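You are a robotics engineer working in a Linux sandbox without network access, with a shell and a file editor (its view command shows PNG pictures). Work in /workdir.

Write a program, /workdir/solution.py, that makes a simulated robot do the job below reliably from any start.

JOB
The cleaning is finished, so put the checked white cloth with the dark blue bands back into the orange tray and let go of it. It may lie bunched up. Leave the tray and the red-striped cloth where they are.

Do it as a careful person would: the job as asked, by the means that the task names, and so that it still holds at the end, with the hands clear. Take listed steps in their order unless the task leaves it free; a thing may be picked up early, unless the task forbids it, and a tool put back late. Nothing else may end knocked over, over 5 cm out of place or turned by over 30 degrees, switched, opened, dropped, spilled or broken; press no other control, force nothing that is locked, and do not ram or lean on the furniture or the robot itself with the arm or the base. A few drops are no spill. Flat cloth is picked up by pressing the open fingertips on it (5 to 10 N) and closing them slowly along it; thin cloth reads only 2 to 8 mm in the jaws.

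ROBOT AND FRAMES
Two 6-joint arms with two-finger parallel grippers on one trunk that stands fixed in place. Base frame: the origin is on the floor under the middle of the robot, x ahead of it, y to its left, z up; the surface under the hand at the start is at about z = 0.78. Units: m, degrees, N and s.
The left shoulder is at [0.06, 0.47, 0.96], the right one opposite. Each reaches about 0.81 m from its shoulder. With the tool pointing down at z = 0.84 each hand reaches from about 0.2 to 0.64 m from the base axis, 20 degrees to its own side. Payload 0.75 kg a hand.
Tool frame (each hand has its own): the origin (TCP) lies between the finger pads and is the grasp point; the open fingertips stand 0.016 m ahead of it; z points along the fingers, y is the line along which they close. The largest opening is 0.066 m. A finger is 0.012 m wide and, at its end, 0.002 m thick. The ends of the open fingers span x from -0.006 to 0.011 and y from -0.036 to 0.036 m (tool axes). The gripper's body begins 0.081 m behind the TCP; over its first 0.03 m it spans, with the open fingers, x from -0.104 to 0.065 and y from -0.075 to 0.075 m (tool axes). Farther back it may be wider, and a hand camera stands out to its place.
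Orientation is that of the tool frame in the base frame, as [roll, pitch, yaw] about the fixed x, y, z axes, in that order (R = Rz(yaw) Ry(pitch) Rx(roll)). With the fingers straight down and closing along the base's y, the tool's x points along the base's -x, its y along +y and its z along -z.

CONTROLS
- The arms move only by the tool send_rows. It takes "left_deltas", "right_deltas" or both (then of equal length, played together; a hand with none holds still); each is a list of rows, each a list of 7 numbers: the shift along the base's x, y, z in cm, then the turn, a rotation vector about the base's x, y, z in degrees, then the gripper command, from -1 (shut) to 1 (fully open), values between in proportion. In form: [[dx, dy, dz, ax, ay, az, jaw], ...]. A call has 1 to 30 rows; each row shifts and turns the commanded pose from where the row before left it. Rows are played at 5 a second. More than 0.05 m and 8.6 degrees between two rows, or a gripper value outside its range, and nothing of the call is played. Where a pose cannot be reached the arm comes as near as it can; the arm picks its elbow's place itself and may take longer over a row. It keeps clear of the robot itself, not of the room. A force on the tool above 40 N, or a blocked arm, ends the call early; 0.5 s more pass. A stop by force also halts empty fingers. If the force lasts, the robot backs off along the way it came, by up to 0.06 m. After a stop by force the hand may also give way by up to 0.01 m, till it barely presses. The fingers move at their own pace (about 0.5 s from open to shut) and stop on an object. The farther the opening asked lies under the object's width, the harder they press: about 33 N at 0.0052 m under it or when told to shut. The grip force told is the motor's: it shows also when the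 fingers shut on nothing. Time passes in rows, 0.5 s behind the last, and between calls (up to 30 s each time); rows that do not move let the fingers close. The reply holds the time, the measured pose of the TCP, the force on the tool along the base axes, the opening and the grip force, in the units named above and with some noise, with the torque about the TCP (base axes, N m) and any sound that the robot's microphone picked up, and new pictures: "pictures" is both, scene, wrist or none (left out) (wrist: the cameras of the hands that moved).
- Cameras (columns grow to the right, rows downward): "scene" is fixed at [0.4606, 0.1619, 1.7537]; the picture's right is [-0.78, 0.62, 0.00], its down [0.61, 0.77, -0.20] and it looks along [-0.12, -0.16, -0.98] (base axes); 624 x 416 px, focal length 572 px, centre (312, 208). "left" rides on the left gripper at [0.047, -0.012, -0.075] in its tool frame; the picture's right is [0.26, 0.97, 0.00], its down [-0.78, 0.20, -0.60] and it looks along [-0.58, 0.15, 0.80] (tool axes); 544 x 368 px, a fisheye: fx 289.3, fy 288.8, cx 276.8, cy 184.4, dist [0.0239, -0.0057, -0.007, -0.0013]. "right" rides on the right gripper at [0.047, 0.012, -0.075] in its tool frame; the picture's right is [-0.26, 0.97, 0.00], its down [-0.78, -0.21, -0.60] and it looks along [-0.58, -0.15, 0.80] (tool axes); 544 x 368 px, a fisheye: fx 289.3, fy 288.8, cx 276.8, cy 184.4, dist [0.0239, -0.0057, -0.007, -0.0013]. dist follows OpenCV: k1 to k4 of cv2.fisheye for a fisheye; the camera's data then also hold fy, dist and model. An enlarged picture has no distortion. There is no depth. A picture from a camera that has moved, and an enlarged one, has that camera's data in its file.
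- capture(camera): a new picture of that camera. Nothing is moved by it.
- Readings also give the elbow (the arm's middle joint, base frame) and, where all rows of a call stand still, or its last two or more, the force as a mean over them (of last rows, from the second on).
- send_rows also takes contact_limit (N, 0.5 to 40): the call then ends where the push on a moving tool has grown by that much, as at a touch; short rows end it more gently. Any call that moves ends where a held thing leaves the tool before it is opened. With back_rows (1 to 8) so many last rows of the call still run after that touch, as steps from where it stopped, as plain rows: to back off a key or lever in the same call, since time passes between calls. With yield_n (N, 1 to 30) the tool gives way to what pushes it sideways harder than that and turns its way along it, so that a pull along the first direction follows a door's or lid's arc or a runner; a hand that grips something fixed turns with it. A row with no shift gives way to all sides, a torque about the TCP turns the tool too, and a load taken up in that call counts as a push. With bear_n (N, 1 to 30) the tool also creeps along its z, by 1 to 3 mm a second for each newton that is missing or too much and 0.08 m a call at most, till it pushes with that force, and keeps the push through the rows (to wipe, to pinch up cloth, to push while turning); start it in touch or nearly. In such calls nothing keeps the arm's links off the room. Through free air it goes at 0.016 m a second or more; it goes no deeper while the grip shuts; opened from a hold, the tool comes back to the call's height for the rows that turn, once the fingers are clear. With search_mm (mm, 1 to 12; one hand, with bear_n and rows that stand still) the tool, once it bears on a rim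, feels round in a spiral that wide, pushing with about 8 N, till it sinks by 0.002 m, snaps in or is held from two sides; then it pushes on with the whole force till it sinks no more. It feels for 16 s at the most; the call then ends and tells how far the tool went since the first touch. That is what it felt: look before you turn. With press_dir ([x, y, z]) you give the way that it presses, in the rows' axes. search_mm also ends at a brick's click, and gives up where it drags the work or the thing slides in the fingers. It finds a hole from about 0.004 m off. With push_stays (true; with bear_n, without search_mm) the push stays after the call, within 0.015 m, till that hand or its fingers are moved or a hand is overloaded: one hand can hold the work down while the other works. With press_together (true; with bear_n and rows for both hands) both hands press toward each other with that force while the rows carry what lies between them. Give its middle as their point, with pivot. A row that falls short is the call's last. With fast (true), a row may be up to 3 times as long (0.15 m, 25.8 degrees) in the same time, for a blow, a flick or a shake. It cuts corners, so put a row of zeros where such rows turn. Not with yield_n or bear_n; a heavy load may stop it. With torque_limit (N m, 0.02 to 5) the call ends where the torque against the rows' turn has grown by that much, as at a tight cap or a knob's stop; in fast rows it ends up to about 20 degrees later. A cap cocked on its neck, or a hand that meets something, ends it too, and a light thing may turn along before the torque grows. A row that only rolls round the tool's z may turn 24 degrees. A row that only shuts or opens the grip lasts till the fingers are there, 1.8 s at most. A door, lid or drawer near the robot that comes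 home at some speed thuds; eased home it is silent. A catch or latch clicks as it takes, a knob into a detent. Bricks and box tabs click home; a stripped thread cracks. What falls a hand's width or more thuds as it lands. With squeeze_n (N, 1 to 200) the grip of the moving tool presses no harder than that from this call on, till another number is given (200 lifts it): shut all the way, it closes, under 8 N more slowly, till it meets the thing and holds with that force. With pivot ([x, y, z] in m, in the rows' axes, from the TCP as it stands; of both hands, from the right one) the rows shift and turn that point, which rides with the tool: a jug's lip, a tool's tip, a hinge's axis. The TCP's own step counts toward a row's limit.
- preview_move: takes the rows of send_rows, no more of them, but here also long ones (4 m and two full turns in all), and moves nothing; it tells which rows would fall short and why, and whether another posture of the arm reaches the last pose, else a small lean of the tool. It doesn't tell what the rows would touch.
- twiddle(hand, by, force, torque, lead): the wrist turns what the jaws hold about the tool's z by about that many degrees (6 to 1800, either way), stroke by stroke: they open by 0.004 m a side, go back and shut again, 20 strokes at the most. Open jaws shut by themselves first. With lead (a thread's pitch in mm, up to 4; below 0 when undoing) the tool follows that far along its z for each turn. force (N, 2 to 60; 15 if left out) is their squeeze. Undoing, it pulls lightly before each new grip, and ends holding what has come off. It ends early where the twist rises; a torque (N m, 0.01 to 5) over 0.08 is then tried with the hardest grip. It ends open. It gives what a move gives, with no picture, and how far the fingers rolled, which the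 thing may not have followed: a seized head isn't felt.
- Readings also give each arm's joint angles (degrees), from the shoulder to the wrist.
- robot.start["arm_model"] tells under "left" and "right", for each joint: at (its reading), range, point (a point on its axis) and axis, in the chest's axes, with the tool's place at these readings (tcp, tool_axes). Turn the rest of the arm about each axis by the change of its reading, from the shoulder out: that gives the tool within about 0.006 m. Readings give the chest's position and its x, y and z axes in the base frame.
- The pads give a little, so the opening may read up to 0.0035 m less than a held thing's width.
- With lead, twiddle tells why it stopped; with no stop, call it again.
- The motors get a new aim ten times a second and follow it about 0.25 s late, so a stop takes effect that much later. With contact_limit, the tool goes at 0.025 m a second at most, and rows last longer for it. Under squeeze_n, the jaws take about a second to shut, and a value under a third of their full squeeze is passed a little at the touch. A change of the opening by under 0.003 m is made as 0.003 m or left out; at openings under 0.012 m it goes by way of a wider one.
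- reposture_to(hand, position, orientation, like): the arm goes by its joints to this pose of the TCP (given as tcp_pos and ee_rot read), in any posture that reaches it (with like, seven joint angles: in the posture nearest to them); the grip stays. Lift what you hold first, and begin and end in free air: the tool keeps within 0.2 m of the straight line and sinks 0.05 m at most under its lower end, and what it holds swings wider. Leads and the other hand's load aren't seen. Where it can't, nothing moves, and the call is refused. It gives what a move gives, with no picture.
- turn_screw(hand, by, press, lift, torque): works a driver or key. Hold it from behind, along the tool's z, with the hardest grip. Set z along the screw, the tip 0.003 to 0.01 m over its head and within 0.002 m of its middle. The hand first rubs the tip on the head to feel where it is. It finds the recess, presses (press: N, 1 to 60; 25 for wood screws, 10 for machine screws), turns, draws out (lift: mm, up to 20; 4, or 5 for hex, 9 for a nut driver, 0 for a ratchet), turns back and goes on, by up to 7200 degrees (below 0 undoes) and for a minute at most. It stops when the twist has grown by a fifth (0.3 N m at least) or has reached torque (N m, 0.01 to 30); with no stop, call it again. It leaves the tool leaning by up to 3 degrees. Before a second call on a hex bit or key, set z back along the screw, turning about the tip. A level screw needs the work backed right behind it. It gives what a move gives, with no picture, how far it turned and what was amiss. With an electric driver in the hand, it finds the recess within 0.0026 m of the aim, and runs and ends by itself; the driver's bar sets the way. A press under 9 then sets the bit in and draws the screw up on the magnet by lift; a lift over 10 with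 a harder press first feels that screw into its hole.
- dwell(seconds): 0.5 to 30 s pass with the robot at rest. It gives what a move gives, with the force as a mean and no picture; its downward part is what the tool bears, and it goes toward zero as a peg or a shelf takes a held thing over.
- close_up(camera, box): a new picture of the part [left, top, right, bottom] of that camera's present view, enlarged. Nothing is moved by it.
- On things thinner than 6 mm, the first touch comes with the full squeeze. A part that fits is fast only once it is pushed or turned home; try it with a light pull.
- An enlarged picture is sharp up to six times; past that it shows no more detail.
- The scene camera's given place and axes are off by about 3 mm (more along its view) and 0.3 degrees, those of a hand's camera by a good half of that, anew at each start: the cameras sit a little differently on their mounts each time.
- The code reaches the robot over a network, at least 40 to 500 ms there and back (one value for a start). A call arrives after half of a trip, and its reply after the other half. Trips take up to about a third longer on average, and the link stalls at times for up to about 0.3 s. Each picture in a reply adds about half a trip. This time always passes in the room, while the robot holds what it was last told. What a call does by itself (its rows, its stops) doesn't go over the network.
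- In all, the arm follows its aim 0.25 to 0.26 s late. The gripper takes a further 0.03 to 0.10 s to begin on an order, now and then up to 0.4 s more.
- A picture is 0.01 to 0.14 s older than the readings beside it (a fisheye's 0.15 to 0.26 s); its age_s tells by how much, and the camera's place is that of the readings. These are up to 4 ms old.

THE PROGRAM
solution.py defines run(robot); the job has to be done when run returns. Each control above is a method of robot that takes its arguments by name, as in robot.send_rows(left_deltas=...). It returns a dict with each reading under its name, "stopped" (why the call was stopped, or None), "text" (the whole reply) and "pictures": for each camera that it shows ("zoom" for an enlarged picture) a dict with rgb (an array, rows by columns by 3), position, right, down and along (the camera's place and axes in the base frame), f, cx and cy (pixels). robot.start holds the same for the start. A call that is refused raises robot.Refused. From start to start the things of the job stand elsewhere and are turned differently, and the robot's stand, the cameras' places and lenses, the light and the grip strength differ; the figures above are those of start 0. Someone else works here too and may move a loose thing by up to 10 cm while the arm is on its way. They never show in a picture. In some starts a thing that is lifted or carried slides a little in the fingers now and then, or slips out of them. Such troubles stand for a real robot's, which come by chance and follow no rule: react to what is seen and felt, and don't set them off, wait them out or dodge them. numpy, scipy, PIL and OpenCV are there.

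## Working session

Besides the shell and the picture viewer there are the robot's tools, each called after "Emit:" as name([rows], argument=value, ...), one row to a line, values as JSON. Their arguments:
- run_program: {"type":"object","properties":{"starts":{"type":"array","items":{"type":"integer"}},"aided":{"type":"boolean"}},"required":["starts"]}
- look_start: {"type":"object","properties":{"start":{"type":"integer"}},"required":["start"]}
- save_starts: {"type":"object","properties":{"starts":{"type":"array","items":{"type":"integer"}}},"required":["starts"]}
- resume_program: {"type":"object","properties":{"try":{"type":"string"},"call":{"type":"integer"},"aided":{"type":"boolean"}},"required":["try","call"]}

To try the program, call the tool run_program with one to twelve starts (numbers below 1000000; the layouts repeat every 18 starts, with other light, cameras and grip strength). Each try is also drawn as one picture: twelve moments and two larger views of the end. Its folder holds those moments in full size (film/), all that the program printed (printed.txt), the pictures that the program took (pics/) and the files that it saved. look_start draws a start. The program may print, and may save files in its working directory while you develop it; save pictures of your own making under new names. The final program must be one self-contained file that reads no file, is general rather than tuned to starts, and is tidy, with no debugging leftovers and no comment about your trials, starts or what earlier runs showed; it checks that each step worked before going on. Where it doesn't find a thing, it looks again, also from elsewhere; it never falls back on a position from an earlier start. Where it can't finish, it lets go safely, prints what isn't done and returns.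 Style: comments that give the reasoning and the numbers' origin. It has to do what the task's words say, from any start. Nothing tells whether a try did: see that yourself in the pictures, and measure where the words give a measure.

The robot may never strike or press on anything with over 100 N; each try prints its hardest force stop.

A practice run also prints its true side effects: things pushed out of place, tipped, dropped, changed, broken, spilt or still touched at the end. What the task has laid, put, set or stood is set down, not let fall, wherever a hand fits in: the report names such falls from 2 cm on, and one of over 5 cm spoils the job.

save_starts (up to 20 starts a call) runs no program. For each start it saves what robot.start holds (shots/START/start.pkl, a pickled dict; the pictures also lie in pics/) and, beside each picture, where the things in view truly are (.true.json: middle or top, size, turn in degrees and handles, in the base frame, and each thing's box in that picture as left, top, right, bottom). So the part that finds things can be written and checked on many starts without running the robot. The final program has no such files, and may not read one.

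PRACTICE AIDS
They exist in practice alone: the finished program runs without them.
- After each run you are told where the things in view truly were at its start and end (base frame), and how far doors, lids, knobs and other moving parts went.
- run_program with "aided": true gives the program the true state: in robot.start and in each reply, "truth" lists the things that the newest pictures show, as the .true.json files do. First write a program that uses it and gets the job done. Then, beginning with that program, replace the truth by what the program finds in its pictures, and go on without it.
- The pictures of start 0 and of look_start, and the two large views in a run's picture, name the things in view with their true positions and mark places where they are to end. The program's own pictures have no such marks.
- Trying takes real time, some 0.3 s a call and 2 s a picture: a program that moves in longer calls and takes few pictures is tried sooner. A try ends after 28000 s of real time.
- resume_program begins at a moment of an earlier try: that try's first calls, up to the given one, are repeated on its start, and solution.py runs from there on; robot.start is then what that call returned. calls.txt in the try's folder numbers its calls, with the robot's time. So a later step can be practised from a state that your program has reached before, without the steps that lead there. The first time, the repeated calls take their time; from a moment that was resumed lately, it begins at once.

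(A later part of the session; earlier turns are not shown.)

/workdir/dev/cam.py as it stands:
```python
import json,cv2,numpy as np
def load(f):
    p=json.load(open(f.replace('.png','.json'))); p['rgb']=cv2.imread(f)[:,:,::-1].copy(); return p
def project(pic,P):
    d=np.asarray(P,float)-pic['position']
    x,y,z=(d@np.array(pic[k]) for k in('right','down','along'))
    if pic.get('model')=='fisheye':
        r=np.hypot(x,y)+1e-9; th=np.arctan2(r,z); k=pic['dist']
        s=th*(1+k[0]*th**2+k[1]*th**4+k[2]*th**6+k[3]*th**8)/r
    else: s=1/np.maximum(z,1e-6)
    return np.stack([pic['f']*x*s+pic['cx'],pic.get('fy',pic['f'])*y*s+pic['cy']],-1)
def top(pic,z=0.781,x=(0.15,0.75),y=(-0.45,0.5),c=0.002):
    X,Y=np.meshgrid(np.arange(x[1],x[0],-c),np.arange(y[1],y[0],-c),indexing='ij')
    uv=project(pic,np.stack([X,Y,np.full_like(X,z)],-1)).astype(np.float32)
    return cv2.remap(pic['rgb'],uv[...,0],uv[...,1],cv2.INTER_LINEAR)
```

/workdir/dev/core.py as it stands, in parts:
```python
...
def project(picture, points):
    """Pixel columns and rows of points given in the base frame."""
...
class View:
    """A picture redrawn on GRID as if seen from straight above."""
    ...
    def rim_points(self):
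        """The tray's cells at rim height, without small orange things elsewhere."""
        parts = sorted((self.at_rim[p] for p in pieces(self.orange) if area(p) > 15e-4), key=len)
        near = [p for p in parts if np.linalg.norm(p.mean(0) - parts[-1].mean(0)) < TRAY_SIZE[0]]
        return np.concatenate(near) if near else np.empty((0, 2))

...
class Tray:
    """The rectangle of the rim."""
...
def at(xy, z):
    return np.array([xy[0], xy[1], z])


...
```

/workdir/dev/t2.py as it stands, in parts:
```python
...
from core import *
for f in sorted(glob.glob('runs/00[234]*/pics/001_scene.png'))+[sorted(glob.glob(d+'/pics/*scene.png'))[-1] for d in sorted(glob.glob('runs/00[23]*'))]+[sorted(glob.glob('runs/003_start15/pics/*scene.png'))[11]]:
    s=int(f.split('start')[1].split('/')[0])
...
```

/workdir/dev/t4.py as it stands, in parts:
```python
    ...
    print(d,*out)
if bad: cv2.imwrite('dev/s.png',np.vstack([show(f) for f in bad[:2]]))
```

Emit:
run_program(starts=[1000,1001,1002,1003,1004,1005,1006,1007,1008,1009,1010,1011])

```text
start 1000: the program ran to its end; ended at 66 s after 36 calls; force stops 0; side effects: none; picture: runs/012_start1000/film.png
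truly, at the start (base frame, m): checked cloth middle [0.373, -0.162, 0.781], its own corners [[0.253, -0.057, 0.781], [0.248, -0.256, 0.781], [0.486, -0.262, 0.781], [0.491, -0.063, 0.781]], 100% lying open; tray top [0.34, 0.117, 0.784], turned 74.0 degrees; orange tray middle [0.34, 0.117, 0.809], turned 74.0 degrees; sponge middle [0.55, 0.22, 0.796]; nail brush middle [0.56, 0.31, 0.797], turned 5.0 degrees; red-striped cloth middle [0.615, 0.065, 0.781], its own corners [[0.504, 0.154, 0.782], [0.516, -0.039, 0.782], [0.725, -0.02, 0.781], [0.712, 0.17, 0.782]], 97% lying open; yellow spray head middle [0.721, -0.112, 0.88], turned -170.0 degrees; bathroom cleaner trigger middle [0.742, 0.254, 1.005], turned to -0.0 degrees (shut 0.0, open 20.0); water sprayer middle [0.705, -0.115, 0.851], turned -170.0 degrees
truly, at the end (base frame, m): checked cloth middle [0.321, 0.117, 0.801], its own corners [[0.347, 0.152, 0.785], [0.246, 0.074, 0.786], [0.331, 0.136, 0.785], [0.303, 0.15, 0.79]], 23% lying open; tray top [0.34, 0.117, 0.784], turned 74.0 degrees; empty soap carton middle [0.556, 0.434, 0.797], turned -104.0 degrees; capsule box middle [0.57, 0.605, 0.8], turned -90.0 degrees; laundry capsule middle [0.601, 0.584, 0.794], turned -4.0 degrees; nail brush middle [0.56, 0.31, 0.797], turned 5.0 degrees; laundry capsule middle [0.6, 0.627, 0.794], turned 3.0 degrees; sponge middle [0.55, 0.22, 0.796]; blue bath jug middle [0.73, 0.518, 0.84], turned -150.0 degrees
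truly, parts that move: bathroom cleaner trigger turns from 0 (shut) to 20 (open) degrees: -0 at the start, -0 to -0 on the way, -0 at the end; left cupboard door turns from 0 (shut) to 100 (open) degrees: 0 at the start, 0 to 0 on the way, 0 at the end; top counter drawer slides from 0 (shut) to 420 (open) mm: 0 at the start, 0 to 0 on the way, 0 at the end
Done: the checked cloth lies in the orange tray and the hands are clear.

start 1001: the program ran to its end; ended at 71 s after 33 calls; force stops 0; side effects: none; picture: runs/012_start1001/film.png
truly, at the start (base frame, m): checked cloth middle [0.372, -0.162, 0.781], its own corners [[0.253, -0.057, 0.781], [0.248, -0.256, 0.781], [0.486, -0.262, 0.781], [0.491, -0.063, 0.781]], 100% lying open; tray top [0.346, 0.094, 0.784], turned -88.0 degrees; orange tray middle [0.346, 0.094, 0.809], turned -88.0 degrees; sponge middle [0.55, 0.22, 0.796]; nail brush middle [0.56, 0.31, 0.797], turned 5.0 degrees; red-striped cloth middle [0.615, 0.065, 0.781], its own corners [[0.504, 0.154, 0.782], [0.515, -0.039, 0.782], [0.725, -0.02, 0.781], [0.712, 0.17, 0.782]], 97% lying open; yellow spray head middle [0.721, -0.112, 0.88], turned -170.0 degrees; bathroom cleaner trigger middle [0.743, 0.254, 1.005], turned to -0.0 degrees (shut 0.0, open 20.0); empty soap carton middle [0.556, 0.434, 0.797], turned -104.0 degrees
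truly, at the end (base frame, m): checked cloth middle [0.347, 0.084, 0.8], its own corners [[0.375, 0.13, 0.786], [0.311, -0.02, 0.79], [0.333, 0.07, 0.785], [0.373, 0.129, 0.791]], 30% lying open; tray top [0.346, 0.094, 0.784], turned -88.0 degrees; laundry capsule middle [0.541, 0.583, 0.794], turned 4.0 degrees; empty soap carton middle [0.556, 0.434, 0.797], turned -104.0 degrees; laundry capsule middle [0.539, 0.626, 0.794], turned -2.0 degrees; capsule box middle [0.57, 0.605, 0.8], turned -90.0 degrees; laundry capsule middle [0.601, 0.584, 0.794], turned -4.0 degrees; nail brush middle [0.56, 0.31, 0.797], turned 5.0 degrees; laundry capsule middle [0.6, 0.627, 0.794], turned 3.0 degrees; sponge middle [0.55, 0.22, 0.796]; blue bath jug middle [0.73, 0.518, 0.84], turned -150.0 degrees
truly, parts that move: bathroom cleaner trigger turns from 0 (shut) to 20 (open) degrees: -0 at the start, -0 to -0 on the way, -0 at the end; top counter drawer slides from 0 (shut) to 420 (open) mm: 0 at the start, 0 to 0 on the way, 0 at the end
Done: the checked cloth lies in the orange tray and the hands are clear.

start 1002: the program ran to its end; ended at 60 s after 35 calls; force stops 0; side effects: none; picture: runs/012_start1002/film.png
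truly, at the start (base frame, m): checked cloth middle [0.423, -0.162, 0.781], its own corners [[0.303, -0.057, 0.781], [0.298, -0.256, 0.781], [0.536, -0.262, 0.781], [0.541, -0.063, 0.781]], 100% lying open; tray top [0.389, 0.133, 0.784], turned -75.0 degrees; orange tray middle [0.389, 0.133, 0.809], turned -75.0 degrees; sponge middle [0.6, 0.22, 0.796]; nail brush middle [0.61, 0.31, 0.797], turned 5.0 degrees; red-striped cloth middle [0.665, 0.065, 0.781], its own corners [[0.554, 0.154, 0.782], [0.566, -0.039, 0.782], [0.775, -0.02, 0.781], [0.762, 0.17, 0.782]], 97% lying open; empty soap carton middle [0.606, 0.434, 0.797], turned -104.0 degrees; bathroom cleaner trigger middle [0.792, 0.254, 1.005], turned to -0.0 degrees (shut 0.0, open 20.0); bathroom cleaner middle [0.805, 0.22, 0.915], turned -70.0 degrees; yellow spray head middle [0.771, -0.112, 0.88], turned -170.0 degrees; top counter drawer middle [0.504, 0.415, 0.63], slid to 0.0 (shut 0.0, open 0.42)
truly, at the end (base frame, m): checked cloth middle [0.377, 0.136, 0.805], its own corners [[0.389, 0.194, 0.785], [0.345, 0.071, 0.787], [0.399, 0.151, 0.785], [0.386, 0.194, 0.788]], 26% lying open; tray top [0.389, 0.133, 0.784], turned -75.0 degrees; laundry capsule middle [0.591, 0.583, 0.794], turned 4.0 degrees; empty soap carton middle [0.606, 0.434, 0.797], turned -104.0 degrees; laundry capsule middle [0.589, 0.626, 0.794], turned -2.0 degrees; capsule box middle [0.62, 0.605, 0.8], turned -90.0 degrees; laundry capsule middle [0.651, 0.584, 0.794], turned -4.0 degrees; nail brush middle [0.61, 0.31, 0.797], turned 5.0 degrees; laundry capsule middle [0.65, 0.627, 0.794], turned 3.0 degrees
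truly, parts that move: bathroom cleaner trigger turns from 0 (shut) to 20 (open) degrees: -0 at the start, -0 to -0 on the way, -0 at the end; top counter drawer slides from 0 (shut) to 420 (open) mm: 0 at the start, 0 to 0 on the way, 0 at the end; left cupboard door turns from 0 (shut) to 100 (open) degrees: 0 at the start, 0 to 0 on the way, 0 at the end
Done: the checked cloth lies in the orange tray and the hands are clear.

start 1003: the program ran to its end; ended at 91 s after 53 calls; force stops 0; side effects: none; picture: runs/012_start1003/film.png
truly, at the start (base frame, m): checked cloth middle [0.372, -0.112, 0.781], its own corners [[0.253, -0.007, 0.781], [0.248, -0.206, 0.781], [0.486, -0.212, 0.781], [0.491, -0.013, 0.781]], 100% lying open; tray top [0.328, 0.178, 0.784], turned 1.0 degrees; orange tray middle [0.328, 0.178, 0.809], turned 1.0 degrees; sponge middle [0.55, 0.27, 0.796]; nail brush middle [0.56, 0.36, 0.797], turned 5.0 degrees; red-striped cloth middle [0.615, 0.115, 0.781], its own corners [[0.504, 0.204, 0.782], [0.516, 0.011, 0.782], [0.725, 0.03, 0.781], [0.712, 0.22, 0.782]], 97% lying open; yellow spray head middle [0.721, -0.062, 0.88], turned -170.0 degrees; bathroom cleaner trigger middle [0.743, 0.304, 1.005], turned to -0.0 degrees (shut 0.0, open 20.0); water sprayer middle [0.705, -0.065, 0.851], turned -170.0 degrees; red trigger middle [0.744, -0.058, 0.924], turned to -0.0 degrees (shut 0.0, open 20.0); empty soap carton middle [0.556, 0.484, 0.797], turned -104.0 degrees; bathroom cleaner middle [0.755, 0.27, 0.915], turned -70.0 degrees
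truly, at the end (base frame, m): checked cloth middle [0.318, 0.158, 0.8], its own corners [[0.284, 0.142, 0.786], [0.267, 0.111, 0.786], [0.343, 0.15, 0.786], [0.286, 0.201, 0.788]], 29% lying open; tray top [0.328, 0.178, 0.784], turned 1.0 degrees; empty soap carton middle [0.556, 0.484, 0.797], turned -104.0 degrees; laundry capsule middle [0.541, 0.633, 0.794], turned 4.0 degrees; nail brush middle [0.56, 0.36, 0.797], turned 5.0 degrees; laundry capsule middle [0.539, 0.676, 0.794], turned -2.0 degrees; capsule box middle [0.57, 0.655, 0.8], turned -90.0 degrees; laundry capsule middle [0.601, 0.634, 0.794], turned -4.0 degrees; sponge middle [0.55, 0.27, 0.796]; laundry capsule middle [0.6, 0.677, 0.794], turned 3.0 degrees; orange tray middle [0.328, 0.178, 0.809], turned 1.0 degrees; bathroom cleaner trigger middle [0.743, 0.304, 1.005], turned to -0.0 degrees (shut 0.0, open 20.0)
truly, parts that move: bathroom cleaner trigger turns from 0 (shut) to 20 (open) degrees: -0 at the start, -0 to -0 on the way, -0 at the end; red trigger turns from 0 (shut) to 20 (open) degrees: -0 at the start, -0 to -0 on the way, -0 at the end; top counter drawer slides from 0 (shut) to 420 (open) mm: 0 at the start, 0 to 0 on the way, 0 at the end; left cupboard door turns from 0 (shut) to 100 (open) degrees: 0 at the start, 0 to 0 on the way, 0 at the end
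Done: the checked cloth lies in the orange tray and the hands are clear.

start 1004: the program ran to its end; ended at 102 s after 54 calls; force stops 0; side effects: none; picture: runs/012_start1004/film.png
truly, at the start (base frame, m): checked cloth middle [0.372, -0.162, 0.781], its own corners [[0.253, -0.057, 0.781], [0.248, -0.256, 0.781], [0.486, -0.262, 0.781], [0.491, -0.063, 0.781]], 100% lying open; tray top [0.339, 0.217, 0.784], turned 1.0 degrees; orange tray middle [0.339, 0.217, 0.809], turned 1.0 degrees; sponge middle [0.55, 0.22, 0.796]; nail brush middle [0.56, 0.31, 0.797], turned 5.0 degrees; red-striped cloth middle [0.615, 0.065, 0.781], its own corners [[0.504, 0.154, 0.782], [0.515, -0.039, 0.782], [0.725, -0.02, 0.781], [0.712, 0.17, 0.782]], 97% lying open; bathroom cleaner trigger middle [0.743, 0.254, 1.005], turned to -0.0 degrees (shut 0.0, open 20.0)
truly, at the end (base frame, m): checked cloth middle [0.34, 0.232, 0.8], its own corners [[0.318, 0.226, 0.788], [0.353, 0.172, 0.788], [0.322, 0.16, 0.785], [0.335, 0.247, 0.785]], 23% lying open; tray top [0.339, 0.217, 0.784], turned 1.0 degrees; nail brush middle [0.56, 0.31, 0.797], turned 5.0 degrees; orange tray middle [0.339, 0.217, 0.809], turned 1.0 degrees; sponge middle [0.55, 0.22, 0.796]
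truly, parts that move: bathroom cleaner trigger turns from 0 (shut) to 20 (open) degrees: -0 at the start, -0 to -0 on the way, -0 at the end; red trigger turns from 0 (shut) to 20 (open) degrees: -0 at the start, -0 to -0 on the way, -0 at the end; left cupboard door turns from 0 (shut) to 100 (open) degrees: 0 at the start, 0 to 0 on the way, 0 at the end
Done: the checked cloth lies in the orange tray and the hands are clear.

start 1005: the program ran to its end; ended at 99 s after 54 calls; force stops 0; side effects: none; picture: runs/012_start1005/film.png
truly, at the start (base frame, m): checked cloth middle [0.373, -0.162, 0.781], its own corners [[0.253, -0.057, 0.781], [0.248, -0.256, 0.781], [0.486, -0.262, 0.781], [0.491, -0.063, 0.781]], 100% lying open; tray top [0.361, 0.251, 0.784], turned -90.0 degrees; orange tray middle [0.361, 0.251, 0.809], turned -90.0 degrees; sponge middle [0.55, 0.22, 0.796]; nail brush middle [0.56, 0.31, 0.797], turned 5.0 degrees; yellow spray head middle [0.721, -0.112, 0.88], turned -170.0 degrees; red-striped cloth middle [0.615, 0.065, 0.781], its own corners [[0.504, 0.154, 0.782], [0.516, -0.039, 0.782], [0.725, -0.02, 0.781], [0.712, 0.17, 0.782]], 97% lying open; water sprayer middle [0.705, -0.115, 0.851], turned -170.0 degrees; bathroom cleaner trigger middle [0.742, 0.254, 1.005], turned to -0.0 degrees (shut 0.0, open 20.0); red trigger middle [0.744, -0.108, 0.924], turned to -0.0 degrees (shut 0.0, open 20.0); empty soap carton middle [0.556, 0.434, 0.797], turned -104.0 degrees
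truly, at the end (base frame, m): checked cloth middle [0.349, 0.257, 0.801], its own corners [[0.357, 0.283, 0.785], [0.385, 0.225, 0.794], [0.365, 0.267, 0.792], [0.329, 0.289, 0.791]], 22% lying open; tray top [0.361, 0.251, 0.784], turned -90.0 degrees; laundry capsule middle [0.541, 0.583, 0.794], turned 4.0 degrees; empty soap carton middle [0.556, 0.434, 0.797], turned -104.0 degrees; laundry capsule middle [0.539, 0.626, 0.794], turned -2.0 degrees; orange tray middle [0.361, 0.251, 0.809], turned -90.0 degrees; capsule box middle [0.57, 0.605, 0.8], turned -90.0 degrees; laundry capsule middle [0.601, 0.584, 0.794], turned -4.0 degrees; nail brush middle [0.56, 0.31, 0.797], turned 5.0 degrees; laundry capsule middle [0.6, 0.627, 0.794], turned 3.0 degrees; sponge middle [0.55, 0.22, 0.796]; blue bath jug middle [0.73, 0.518, 0.84], turned -150.0 degrees
truly, parts that move: bathroom cleaner trigger turns from 0 (shut) to 20 (open) degrees: -0 at the start, -0 to -0 on the way, -0 at the end; red trigger turns from 0 (shut) to 20 (open) degrees: -0 at the start, -0 to -0 on the way, -0 at the end; top counter drawer slides from 0 (shut) to 420 (open) mm: 0 at the start, 0 to 0 on the way, 0 at the end
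Done: the checked cloth lies in the orange tray and the hands are clear.

start 1006: the program ran to its end; ended at 121 s after 52 calls; force stops 0; side effects: none; picture: runs/012_start1006/film.png
truly, at the start (base frame, m): checked cloth middle [0.372, -0.112, 0.781], its own corners [[0.253, -0.007, 0.781], [0.248, -0.206, 0.781], [0.486, -0.212, 0.781], [0.491, -0.013, 0.781]], 100% lying open; tray top [0.339, 0.243, 0.784], turned 100.0 degrees; orange tray middle [0.339, 0.243, 0.809], turned 100.0 degrees; sponge middle [0.55, 0.27, 0.796]; yellow spray head middle [0.721, -0.062, 0.88], turned -170.0 degrees; nail brush middle [0.56, 0.36, 0.797], turned 5.0 degrees; red-striped cloth middle [0.615, 0.115, 0.781], its own corners [[0.504, 0.204, 0.782], [0.516, 0.011, 0.782], [0.725, 0.03, 0.781], [0.712, 0.22, 0.782]], 97% lying open
truly, at the end (base frame, m): checked cloth middle [0.329, 0.248, 0.802], its own corners [[0.318, 0.254, 0.793], [0.321, 0.192, 0.787], [0.359, 0.213, 0.785], [0.307, 0.289, 0.793]], 25% lying open; tray top [0.339, 0.243, 0.784], turned 100.0 degrees; empty soap carton middle [0.556, 0.484, 0.797], turned -104.0 degrees; laundry capsule middle [0.541, 0.633, 0.794], turned 4.0 degrees; nail brush middle [0.56, 0.36, 0.797], turned 5.0 degrees; orange tray middle [0.339, 0.243, 0.809], turned 100.0 degrees; laundry capsule middle [0.539, 0.676, 0.794], turned -2.0 degrees; capsule box middle [0.57, 0.655, 0.8], turned -90.0 degrees; laundry capsule middle [0.601, 0.634, 0.794], turned -4.0 degrees; sponge middle [0.55, 0.27, 0.796]; laundry capsule middle [0.6, 0.677, 0.794], turned 3.0 degrees; bathroom cleaner trigger middle [0.743, 0.304, 1.005], turned to -0.0 degrees (shut 0.0, open 20.0)
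truly, parts that move: bathroom cleaner trigger turns from 0 (shut) to 20 (open) degrees: -0 at the start, -0 to -0 on the way, -0 at the end; left cupboard door turns from 0 (shut) to 100 (open) degrees: 0 at the start, 0 to 0 on the way, 0 at the end; red trigger turns from 0 (shut) to 20 (open) degrees: -0 at the start, -0 to -0 on the way, -0 at the end; top counter drawer slides from 0 (shut) to 420 (open) mm: 0 at the start, 0 to 0 on the way, 0 at the end
Done: the checked cloth lies in the orange tray and the hands are clear.

start 1007: the program ran to its end; ended at 102 s after 54 calls; force stops 0; side effects: none; picture: runs/012_start1007/film.png
truly, at the start (base frame, m): checked cloth middle [0.372, -0.162, 0.781], its own corners [[0.253, -0.057, 0.781], [0.248, -0.256, 0.781], [0.486, -0.262, 0.781], [0.491, -0.063, 0.781]], 100% lying open; tray top [0.333, 0.193, 0.784], turned 78.0 degrees; orange tray middle [0.333, 0.193, 0.809], turned 78.0 degrees; sponge middle [0.55, 0.22, 0.796]; nail brush middle [0.56, 0.31, 0.797], turned 5.0 degrees; yellow spray head middle [0.721, -0.112, 0.88], turned -170.0 degrees; bathroom cleaner trigger middle [0.743, 0.254, 1.005], turned to -0.0 degrees (shut 0.0, open 20.0); red-striped cloth middle [0.615, 0.065, 0.781], its own corners [[0.504, 0.154, 0.782], [0.515, -0.039, 0.782], [0.725, -0.02, 0.781], [0.712, 0.17, 0.782]], 97% lying open; empty soap carton middle [0.556, 0.434, 0.797], turned -104.0 degrees; water sprayer middle [0.705, -0.115, 0.851], turned -170.0 degrees; red trigger middle [0.744, -0.108, 0.924], turned to -0.0 degrees (shut 0.0, open 20.0); bathroom cleaner middle [0.755, 0.22, 0.915], turned -70.0 degrees
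truly, at the end (base frame, m): checked cloth middle [0.321, 0.211, 0.803], its own corners [[0.247, 0.184, 0.807], [0.338, 0.175, 0.823], [0.296, 0.195, 0.792], [0.355, 0.245, 0.787]], 27% lying open; laundry capsule middle [0.541, 0.583, 0.794], turned 4.0 degrees; empty soap carton middle [0.556, 0.434, 0.797], turned -104.0 degrees; laundry capsule middle [0.539, 0.626, 0.794], turned -2.0 degrees; capsule box middle [0.57, 0.605, 0.8], turned -90.0 degrees; laundry capsule middle [0.601, 0.584, 0.794], turned -4.0 degrees; nail brush middle [0.56, 0.31, 0.797], turned 5.0 degrees; orange tray middle [0.333, 0.193, 0.809], turned 78.0 degrees; sponge middle [0.55, 0.22, 0.796]; blue bath jug middle [0.73, 0.518, 0.84], turned -150.0 degrees
truly, parts that move: bathroom cleaner trigger turns from 0 (shut) to 20 (open) degrees: -0 at the start, -0 to -0 on the way, -0 at the end; red trigger turns from 0 (shut) to 20 (open) degrees: -0 at the start, -0 to -0 on the way, -0 at the end; left cupboard door turns from 0 (shut) to 100 (open) degrees: 0 at the start, 0 to 0 on the way, 0 at the end; top counter drawer slides from 0 (shut) to 420 (open) mm: 0 at the start, 0 to 0 on the way, 0 at the end
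Done: the checked cloth lies in the orange tray and the hands are clear.

start 1008: the program ran to its end; ended at 66 s after 35 calls; force stops 0; side effects: none; picture: runs/012_start1008/film.png
truly, at the start (base frame, m): checked cloth middle [0.372, -0.162, 0.781], its own corners [[0.253, -0.057, 0.781], [0.248, -0.256, 0.781], [0.486, -0.262, 0.781], [0.491, -0.063, 0.781]], 100% lying open; tray top [0.331, 0.185, 0.784], turned 75.0 degrees; orange tray middle [0.331, 0.185, 0.809], turned 75.0 degrees; sponge middle [0.55, 0.22, 0.796]; nail brush middle [0.56, 0.31, 0.797], turned 5.0 degrees; yellow spray head middle [0.721, -0.112, 0.88], turned -170.0 degrees; water sprayer middle [0.705, -0.115, 0.851], turned -170.0 degrees; red-striped cloth middle [0.615, 0.065, 0.781], its own corners [[0.504, 0.154, 0.782], [0.515, -0.039, 0.782], [0.725, -0.02, 0.781], [0.712, 0.17, 0.782]], 97% lying open; red trigger middle [0.744, -0.108, 0.924], turned to -0.0 degrees (shut 0.0, open 20.0); bathroom cleaner trigger middle [0.743, 0.254, 1.005], turned to -0.0 degrees (shut 0.0, open 20.0); empty soap carton middle [0.556, 0.434, 0.797], turned -104.0 degrees; bathroom cleaner middle [0.755, 0.22, 0.915], turned -70.0 degrees; top counter drawer middle [0.454, 0.415, 0.63], slid to 0.0 (shut 0.0, open 0.42)
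truly, at the end (base frame, m): checked cloth middle [0.339, 0.184, 0.805], its own corners [[0.312, 0.248, 0.786], [0.318, 0.12, 0.788], [0.305, 0.204, 0.785], [0.361, 0.235, 0.788]], 30% lying open; tray top [0.331, 0.185, 0.784], turned 75.0 degrees; laundry capsule middle [0.541, 0.583, 0.794], turned 4.0 degrees; empty soap carton middle [0.556, 0.434, 0.797], turned -104.0 degrees; laundry capsule middle [0.539, 0.626, 0.794], turned -2.0 degrees; capsule box middle [0.57, 0.605, 0.8], turned -90.0 degrees; laundry capsule middle [0.601, 0.584, 0.794], turned -4.0 degrees; nail brush middle [0.56, 0.31, 0.797], turned 5.0 degrees; laundry capsule middle [0.6, 0.627, 0.794], turned 3.0 degrees; orange tray middle [0.331, 0.185, 0.809], turned 75.0 degrees; sponge middle [0.55, 0.22, 0.796]; blue bath jug middle [0.73, 0.518, 0.84], turned -150.0 degrees
truly, parts that move: red trigger turns from 0 (shut) to 20 (open) degrees: -0 at the start, -0 to -0 on the way, -0 at the end; bathroom cleaner trigger turns from 0 (shut) to 20 (open) degrees: -0 at the start, -0 to -0 on the way, -0 at the end; top counter drawer slides from 0 (shut) to 420 (open) mm: 0 at the start, 0 to 0 on the way, 0 at the end; left cupboard door turns from 0 (shut) to 100 (open) degrees: 0 at the start, 0 to 0 on the way, 0 at the end
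Done: the checked cloth lies in the orange tray and the hands are clear.

start 1009: the program ran to its end; ended at 69 s after 35 calls; force stops 0; side effects: none; picture: runs/012_start1009/film.png
truly, at the start (base frame, m): checked cloth middle [0.372, -0.162, 0.781], its own corners [[0.253, -0.057, 0.781], [0.248, -0.256, 0.781], [0.486, -0.262, 0.781], [0.491, -0.063, 0.781]], 100% lying open; tray top [0.342, 0.173, 0.784], turned 82.0 degrees; orange tray middle [0.342, 0.173, 0.809], turned 82.0 degrees; sponge middle [0.55, 0.22, 0.796]; nail brush middle [0.56, 0.31, 0.797], turned 5.0 degrees; red-striped cloth middle [0.615, 0.065, 0.781], its own corners [[0.504, 0.154, 0.782], [0.515, -0.039, 0.782], [0.725, -0.02, 0.781], [0.712, 0.17, 0.782]], 97% lying open; yellow spray head middle [0.721, -0.112, 0.88], turned -170.0 degrees; water sprayer middle [0.705, -0.115, 0.851], turned -170.0 degrees; red trigger middle [0.744, -0.108, 0.924], turned to -0.0 degrees (shut 0.0, open 20.0); bathroom cleaner trigger middle [0.743, 0.254, 1.005], turned to -0.0 degrees (shut 0.0, open 20.0); empty soap carton middle [0.556, 0.434, 0.797], turned -104.0 degrees
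truly, at the end (base frame, m): checked cloth middle [0.343, 0.175, 0.806], its own corners [[0.367, 0.192, 0.79], [0.329, 0.133, 0.789], [0.366, 0.138, 0.785], [0.352, 0.235, 0.787]], 25% lying open; tray top [0.342, 0.173, 0.784], turned 82.0 degrees; laundry capsule middle [0.541, 0.583, 0.794], turned 4.0 degrees; empty soap carton middle [0.556, 0.434, 0.797], turned -104.0 degrees; laundry capsule middle [0.539, 0.626, 0.794], turned -2.0 degrees; capsule box middle [0.57, 0.605, 0.8], turned -90.0 degrees; laundry capsule middle [0.601, 0.584, 0.794], turned -4.0 degrees; nail brush middle [0.56, 0.31, 0.797], turned 5.0 degrees; laundry capsule middle [0.6, 0.627, 0.794], turned 3.0 degrees; orange tray middle [0.342, 0.173, 0.809], turned 82.0 degrees; sponge middle [0.55, 0.22, 0.796]; blue bath jug middle [0.73, 0.518, 0.84], turned -150.0 degrees
truly, parts that move: red trigger turns from 0 (shut) to 20 (open) degrees: -0 at the start, -0 to -0 on the way, -0 at the end; bathroom cleaner trigger turns from 0 (shut) to 20 (open) degrees: -0 at the start, -0 to -0 on the way, -0 at the end; left cupboard door turns from 0 (shut) to 100 (open) degrees: 0 at the start, 0 to 0 on the way, 0 at the end; top counter drawer slides from 0 (shut) to 420 (open) mm: 0 at the start, 0 to 0 on the way, 0 at the end
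Done: the checked cloth lies in the orange tray and the hands are clear.

start 1010: the program ran to its end; ended at 73 s after 35 calls; force stops 0; side effects: none; picture: runs/012_start1010/film.png
truly, at the start (base frame, m): checked cloth middle [0.372, -0.162, 0.781], its own corners [[0.253, -0.057, 0.781], [0.248, -0.256, 0.781], [0.486, -0.262, 0.781], [0.491, -0.063, 0.781]], 100% lying open; tray top [0.317, 0.111, 0.784], turned 90.0 degrees; orange tray middle [0.317, 0.111, 0.809], turned 90.0 degrees; sponge middle [0.55, 0.22, 0.796]; nail brush middle [0.56, 0.31, 0.797], turned 5.0 degrees; red-striped cloth middle [0.615, 0.065, 0.781], its own corners [[0.504, 0.154, 0.782], [0.515, -0.039, 0.782], [0.725, -0.02, 0.781], [0.712, 0.17, 0.782]], 97% lying open; yellow spray head middle [0.721, -0.112, 0.88], turned -170.0 degrees; water sprayer middle [0.705, -0.115, 0.851], turned -170.0 degrees; red trigger middle [0.744, -0.108, 0.924], turned to -0.0 degrees (shut 0.0, open 20.0); bathroom cleaner trigger middle [0.743, 0.254, 1.005], turned to -0.0 degrees (shut 0.0, open 20.0); empty soap carton middle [0.556, 0.434, 0.797], turned -104.0 degrees; bathroom cleaner middle [0.755, 0.22, 0.915], turned -70.0 degrees
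truly, at the end (base frame, m): checked cloth middle [0.284, 0.116, 0.798], its own corners [[0.311, 0.165, 0.795], [0.275, 0.041, 0.787], [0.289, 0.143, 0.785], [0.278, 0.171, 0.785]], 25% lying open; tray top [0.317, 0.111, 0.784], turned 90.0 degrees; laundry capsule middle [0.541, 0.583, 0.794], turned 4.0 degrees; empty soap carton middle [0.556, 0.434, 0.797], turned -104.0 degrees; laundry capsule middle [0.539, 0.626, 0.794], turned -2.0 degrees; capsule box middle [0.57, 0.605, 0.8], turned -90.0 degrees; laundry capsule middle [0.601, 0.584, 0.794], turned -4.0 degrees; nail brush middle [0.56, 0.31, 0.797], turned 5.0 degrees; laundry capsule middle [0.6, 0.627, 0.794], turned 3.0 degrees; sponge middle [0.55, 0.22, 0.796]; blue bath jug middle [0.73, 0.518, 0.84], turned -150.0 degrees
truly, parts that move: red trigger turns from 0 (shut) to 20 (open) degrees: -0 at the start, -0 to -0 on the way, -0 at the end; bathroom cleaner trigger turns from 0 (shut) to 20 (open) degrees: -0 at the start, -0 to -0 on the way, -0 at the end; left cupboard door turns from 0 (shut) to 100 (open) degrees: 0 at the start, 0 to 0 on the way, 0 at the end; top counter drawer slides from 0 (shut) to 420 (open) mm: 0 at the start, 0 to 0 on the way, 0 at the end
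Done: the checked cloth lies in the orange tray and the hands are clear.

start 1011: the program ran to its end; ended at 69 s after 36 calls; force stops 0; side effects: none; picture: runs/012_start1011/film.png
truly, at the start (base frame, m): checked cloth middle [0.373, -0.162, 0.781], its own corners [[0.253, -0.057, 0.781], [0.248, -0.256, 0.781], [0.486, -0.262, 0.781], [0.491, -0.063, 0.781]], 100% lying open; tray top [0.348, 0.14, 0.784], turned 84.0 degrees; orange tray middle [0.348, 0.14, 0.809], turned 84.0 degrees; sponge middle [0.55, 0.22, 0.796]; nail brush middle [0.56, 0.31, 0.797], turned 5.0 degrees; red-striped cloth middle [0.615, 0.065, 0.781], its own corners [[0.504, 0.154, 0.782], [0.516, -0.039, 0.782], [0.725, -0.02, 0.781], [0.712, 0.17, 0.782]], 97% lying open; bathroom cleaner trigger middle [0.742, 0.254, 1.005], turned to -0.0 degrees (shut 0.0, open 20.0); yellow spray head middle [0.721, -0.112, 0.88], turned -170.0 degrees; empty soap carton middle [0.556, 0.434, 0.797], turned -104.0 degrees; bathroom cleaner middle [0.755, 0.22, 0.915], turned -70.0 degrees; water sprayer middle [0.705, -0.115, 0.851], turned -170.0 degrees; top counter drawer middle [0.454, 0.415, 0.63], slid to 0.0 (shut 0.0, open 0.42)
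truly, at the end (base frame, m): checked cloth middle [0.325, 0.157, 0.801], its own corners [[0.331, 0.187, 0.788], [0.283, 0.082, 0.786], [0.36, 0.177, 0.785], [0.371, 0.19, 0.785]], 30% lying open; tray top [0.348, 0.14, 0.784], turned 84.0 degrees; laundry capsule middle [0.541, 0.583, 0.794], turned 4.0 degrees; empty soap carton middle [0.556, 0.434, 0.797], turned -104.0 degrees; laundry capsule middle [0.539, 0.626, 0.794], turned -2.0 degrees; capsule box middle [0.57, 0.605, 0.8], turned -90.0 degrees; laundry capsule middle [0.601, 0.584, 0.794], turned -4.0 degrees; nail brush middle [0.56, 0.31, 0.797], turned 5.0 degrees; laundry capsule middle [0.6, 0.627, 0.794], turned 3.0 degrees; sponge middle [0.55, 0.22, 0.796]; blue bath jug middle [0.73, 0.518, 0.84], turned -150.0 degrees; orange tray middle [0.348, 0.14, 0.809], turned 84.0 degrees
truly, parts that move: bathroom cleaner trigger turns from 0 (shut) to 20 (open) degrees: -0 at the start, -0 to -0 on the way, -0 at the end; top counter drawer slides from 0 (shut) to 420 (open) mm: 0 at the start, 0 to 0 on the way, 0 at the end
Done: the checked cloth lies in the orange tray and the hands are clear.
```

```bash
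cd /workdir && cat > dev/ends.py <<'E'
import sys,glob; sys.path.insert(0,'dev')
from cam import load
from core import *
tiles=[]
for d in sorted(glob.glob(sys.argv[1]),key=lambda d:int(d.split('start')[1])):
    p=load(sorted(glob.glob(d+'/pics/*scene.png'))[-1]); tr=Tray(View(p).rim_points())
    u,v=project(p,at(tr.centre,0.8)); im=cv2.copyMakeBorder(p['rgb'],110,110,110,110,cv2.BORDER_CONSTANT)
    t=np.ascontiguousarray(im[int(v):int(v)+220,int(u):int(u)+220,::-1]); cv2.putText(t,d.split('start')[1],(3,14),0,0.5,(0,255,255)); tiles.append(t)
while len(tiles)%6: tiles.append(tiles[0]*0)
cv2.imwrite('dev/s.png',np.vstack([np.hstack(tiles[i:i+6]) for i in range(0,len(tiles),6)]))
E
python dev/ends.py 'runs/012*'; grep -h STOP runs/012*/log.txt | cut -c1-200; python - <<'E'
import re,glob,numpy as np
m=[]
for f in glob.glob('/workdir/runs/0[01][089012]*/log.txt'):
    for l in open(f):
        k=re.search(r'F=(\[.*?\])',l)
        if k: m.append((round(np.linalg.norm(eval(k[1]))),f.split('/')[3],l[:120]))
for x in sorted(m)[-5:]: print(x)
E
```

```text
40 grip<pinch<work t=75 l n=11 p=[0.3053, -0.0334, 0.7965] r=[179.3, 1.8, 115.5] F=[5, -10, 3] w=0.0112 g=2.4 STOP stopped in row 8 (left hand): the held thing left the tool; the commanded pose is now
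(32, '010_start25', '31 move<park<pictures t=55 r n=2 p=[0.3904, 0.1173, 0.9636] r=[-179.7, 39.1, -119.4] F=[17, 27, 2] w=0.066 g=0.0 | cloth')
(32, '011_start74', '44 move<carry<work t=92 r n=3 p=[0.308, 0.1159, 1.1445] r=[-179.8, 52.3, -113.2] F=[-11, -26, -14] w=0.0051 g=3.5 | clot')
(32, '012_start1000', '26 move<carry<work t=51 r n=2 p=[0.3372, 0.1141, 1.0601] r=[-179.9, 43.1, -115.2] F=[-12, -27, -11] w=0.0022 g=33.1\n')
(33, '009_start64', '33 move<park<pictures t=70 r n=2 p=[0.3417, 0.1183, 0.9649] r=[179.9, 32.4, -115.6] F=[15, 29, 3] w=0.0661 g=0.0 | cloth')
(34, '012_start1007', '42 move<carry<work t=81 l n=15 p=[0.3552, -0.0964, 1.0253] r=[-180.0, 36.9, 117.5] F=[15, -30, 6] w=0.0038 g=33.1\n')
```

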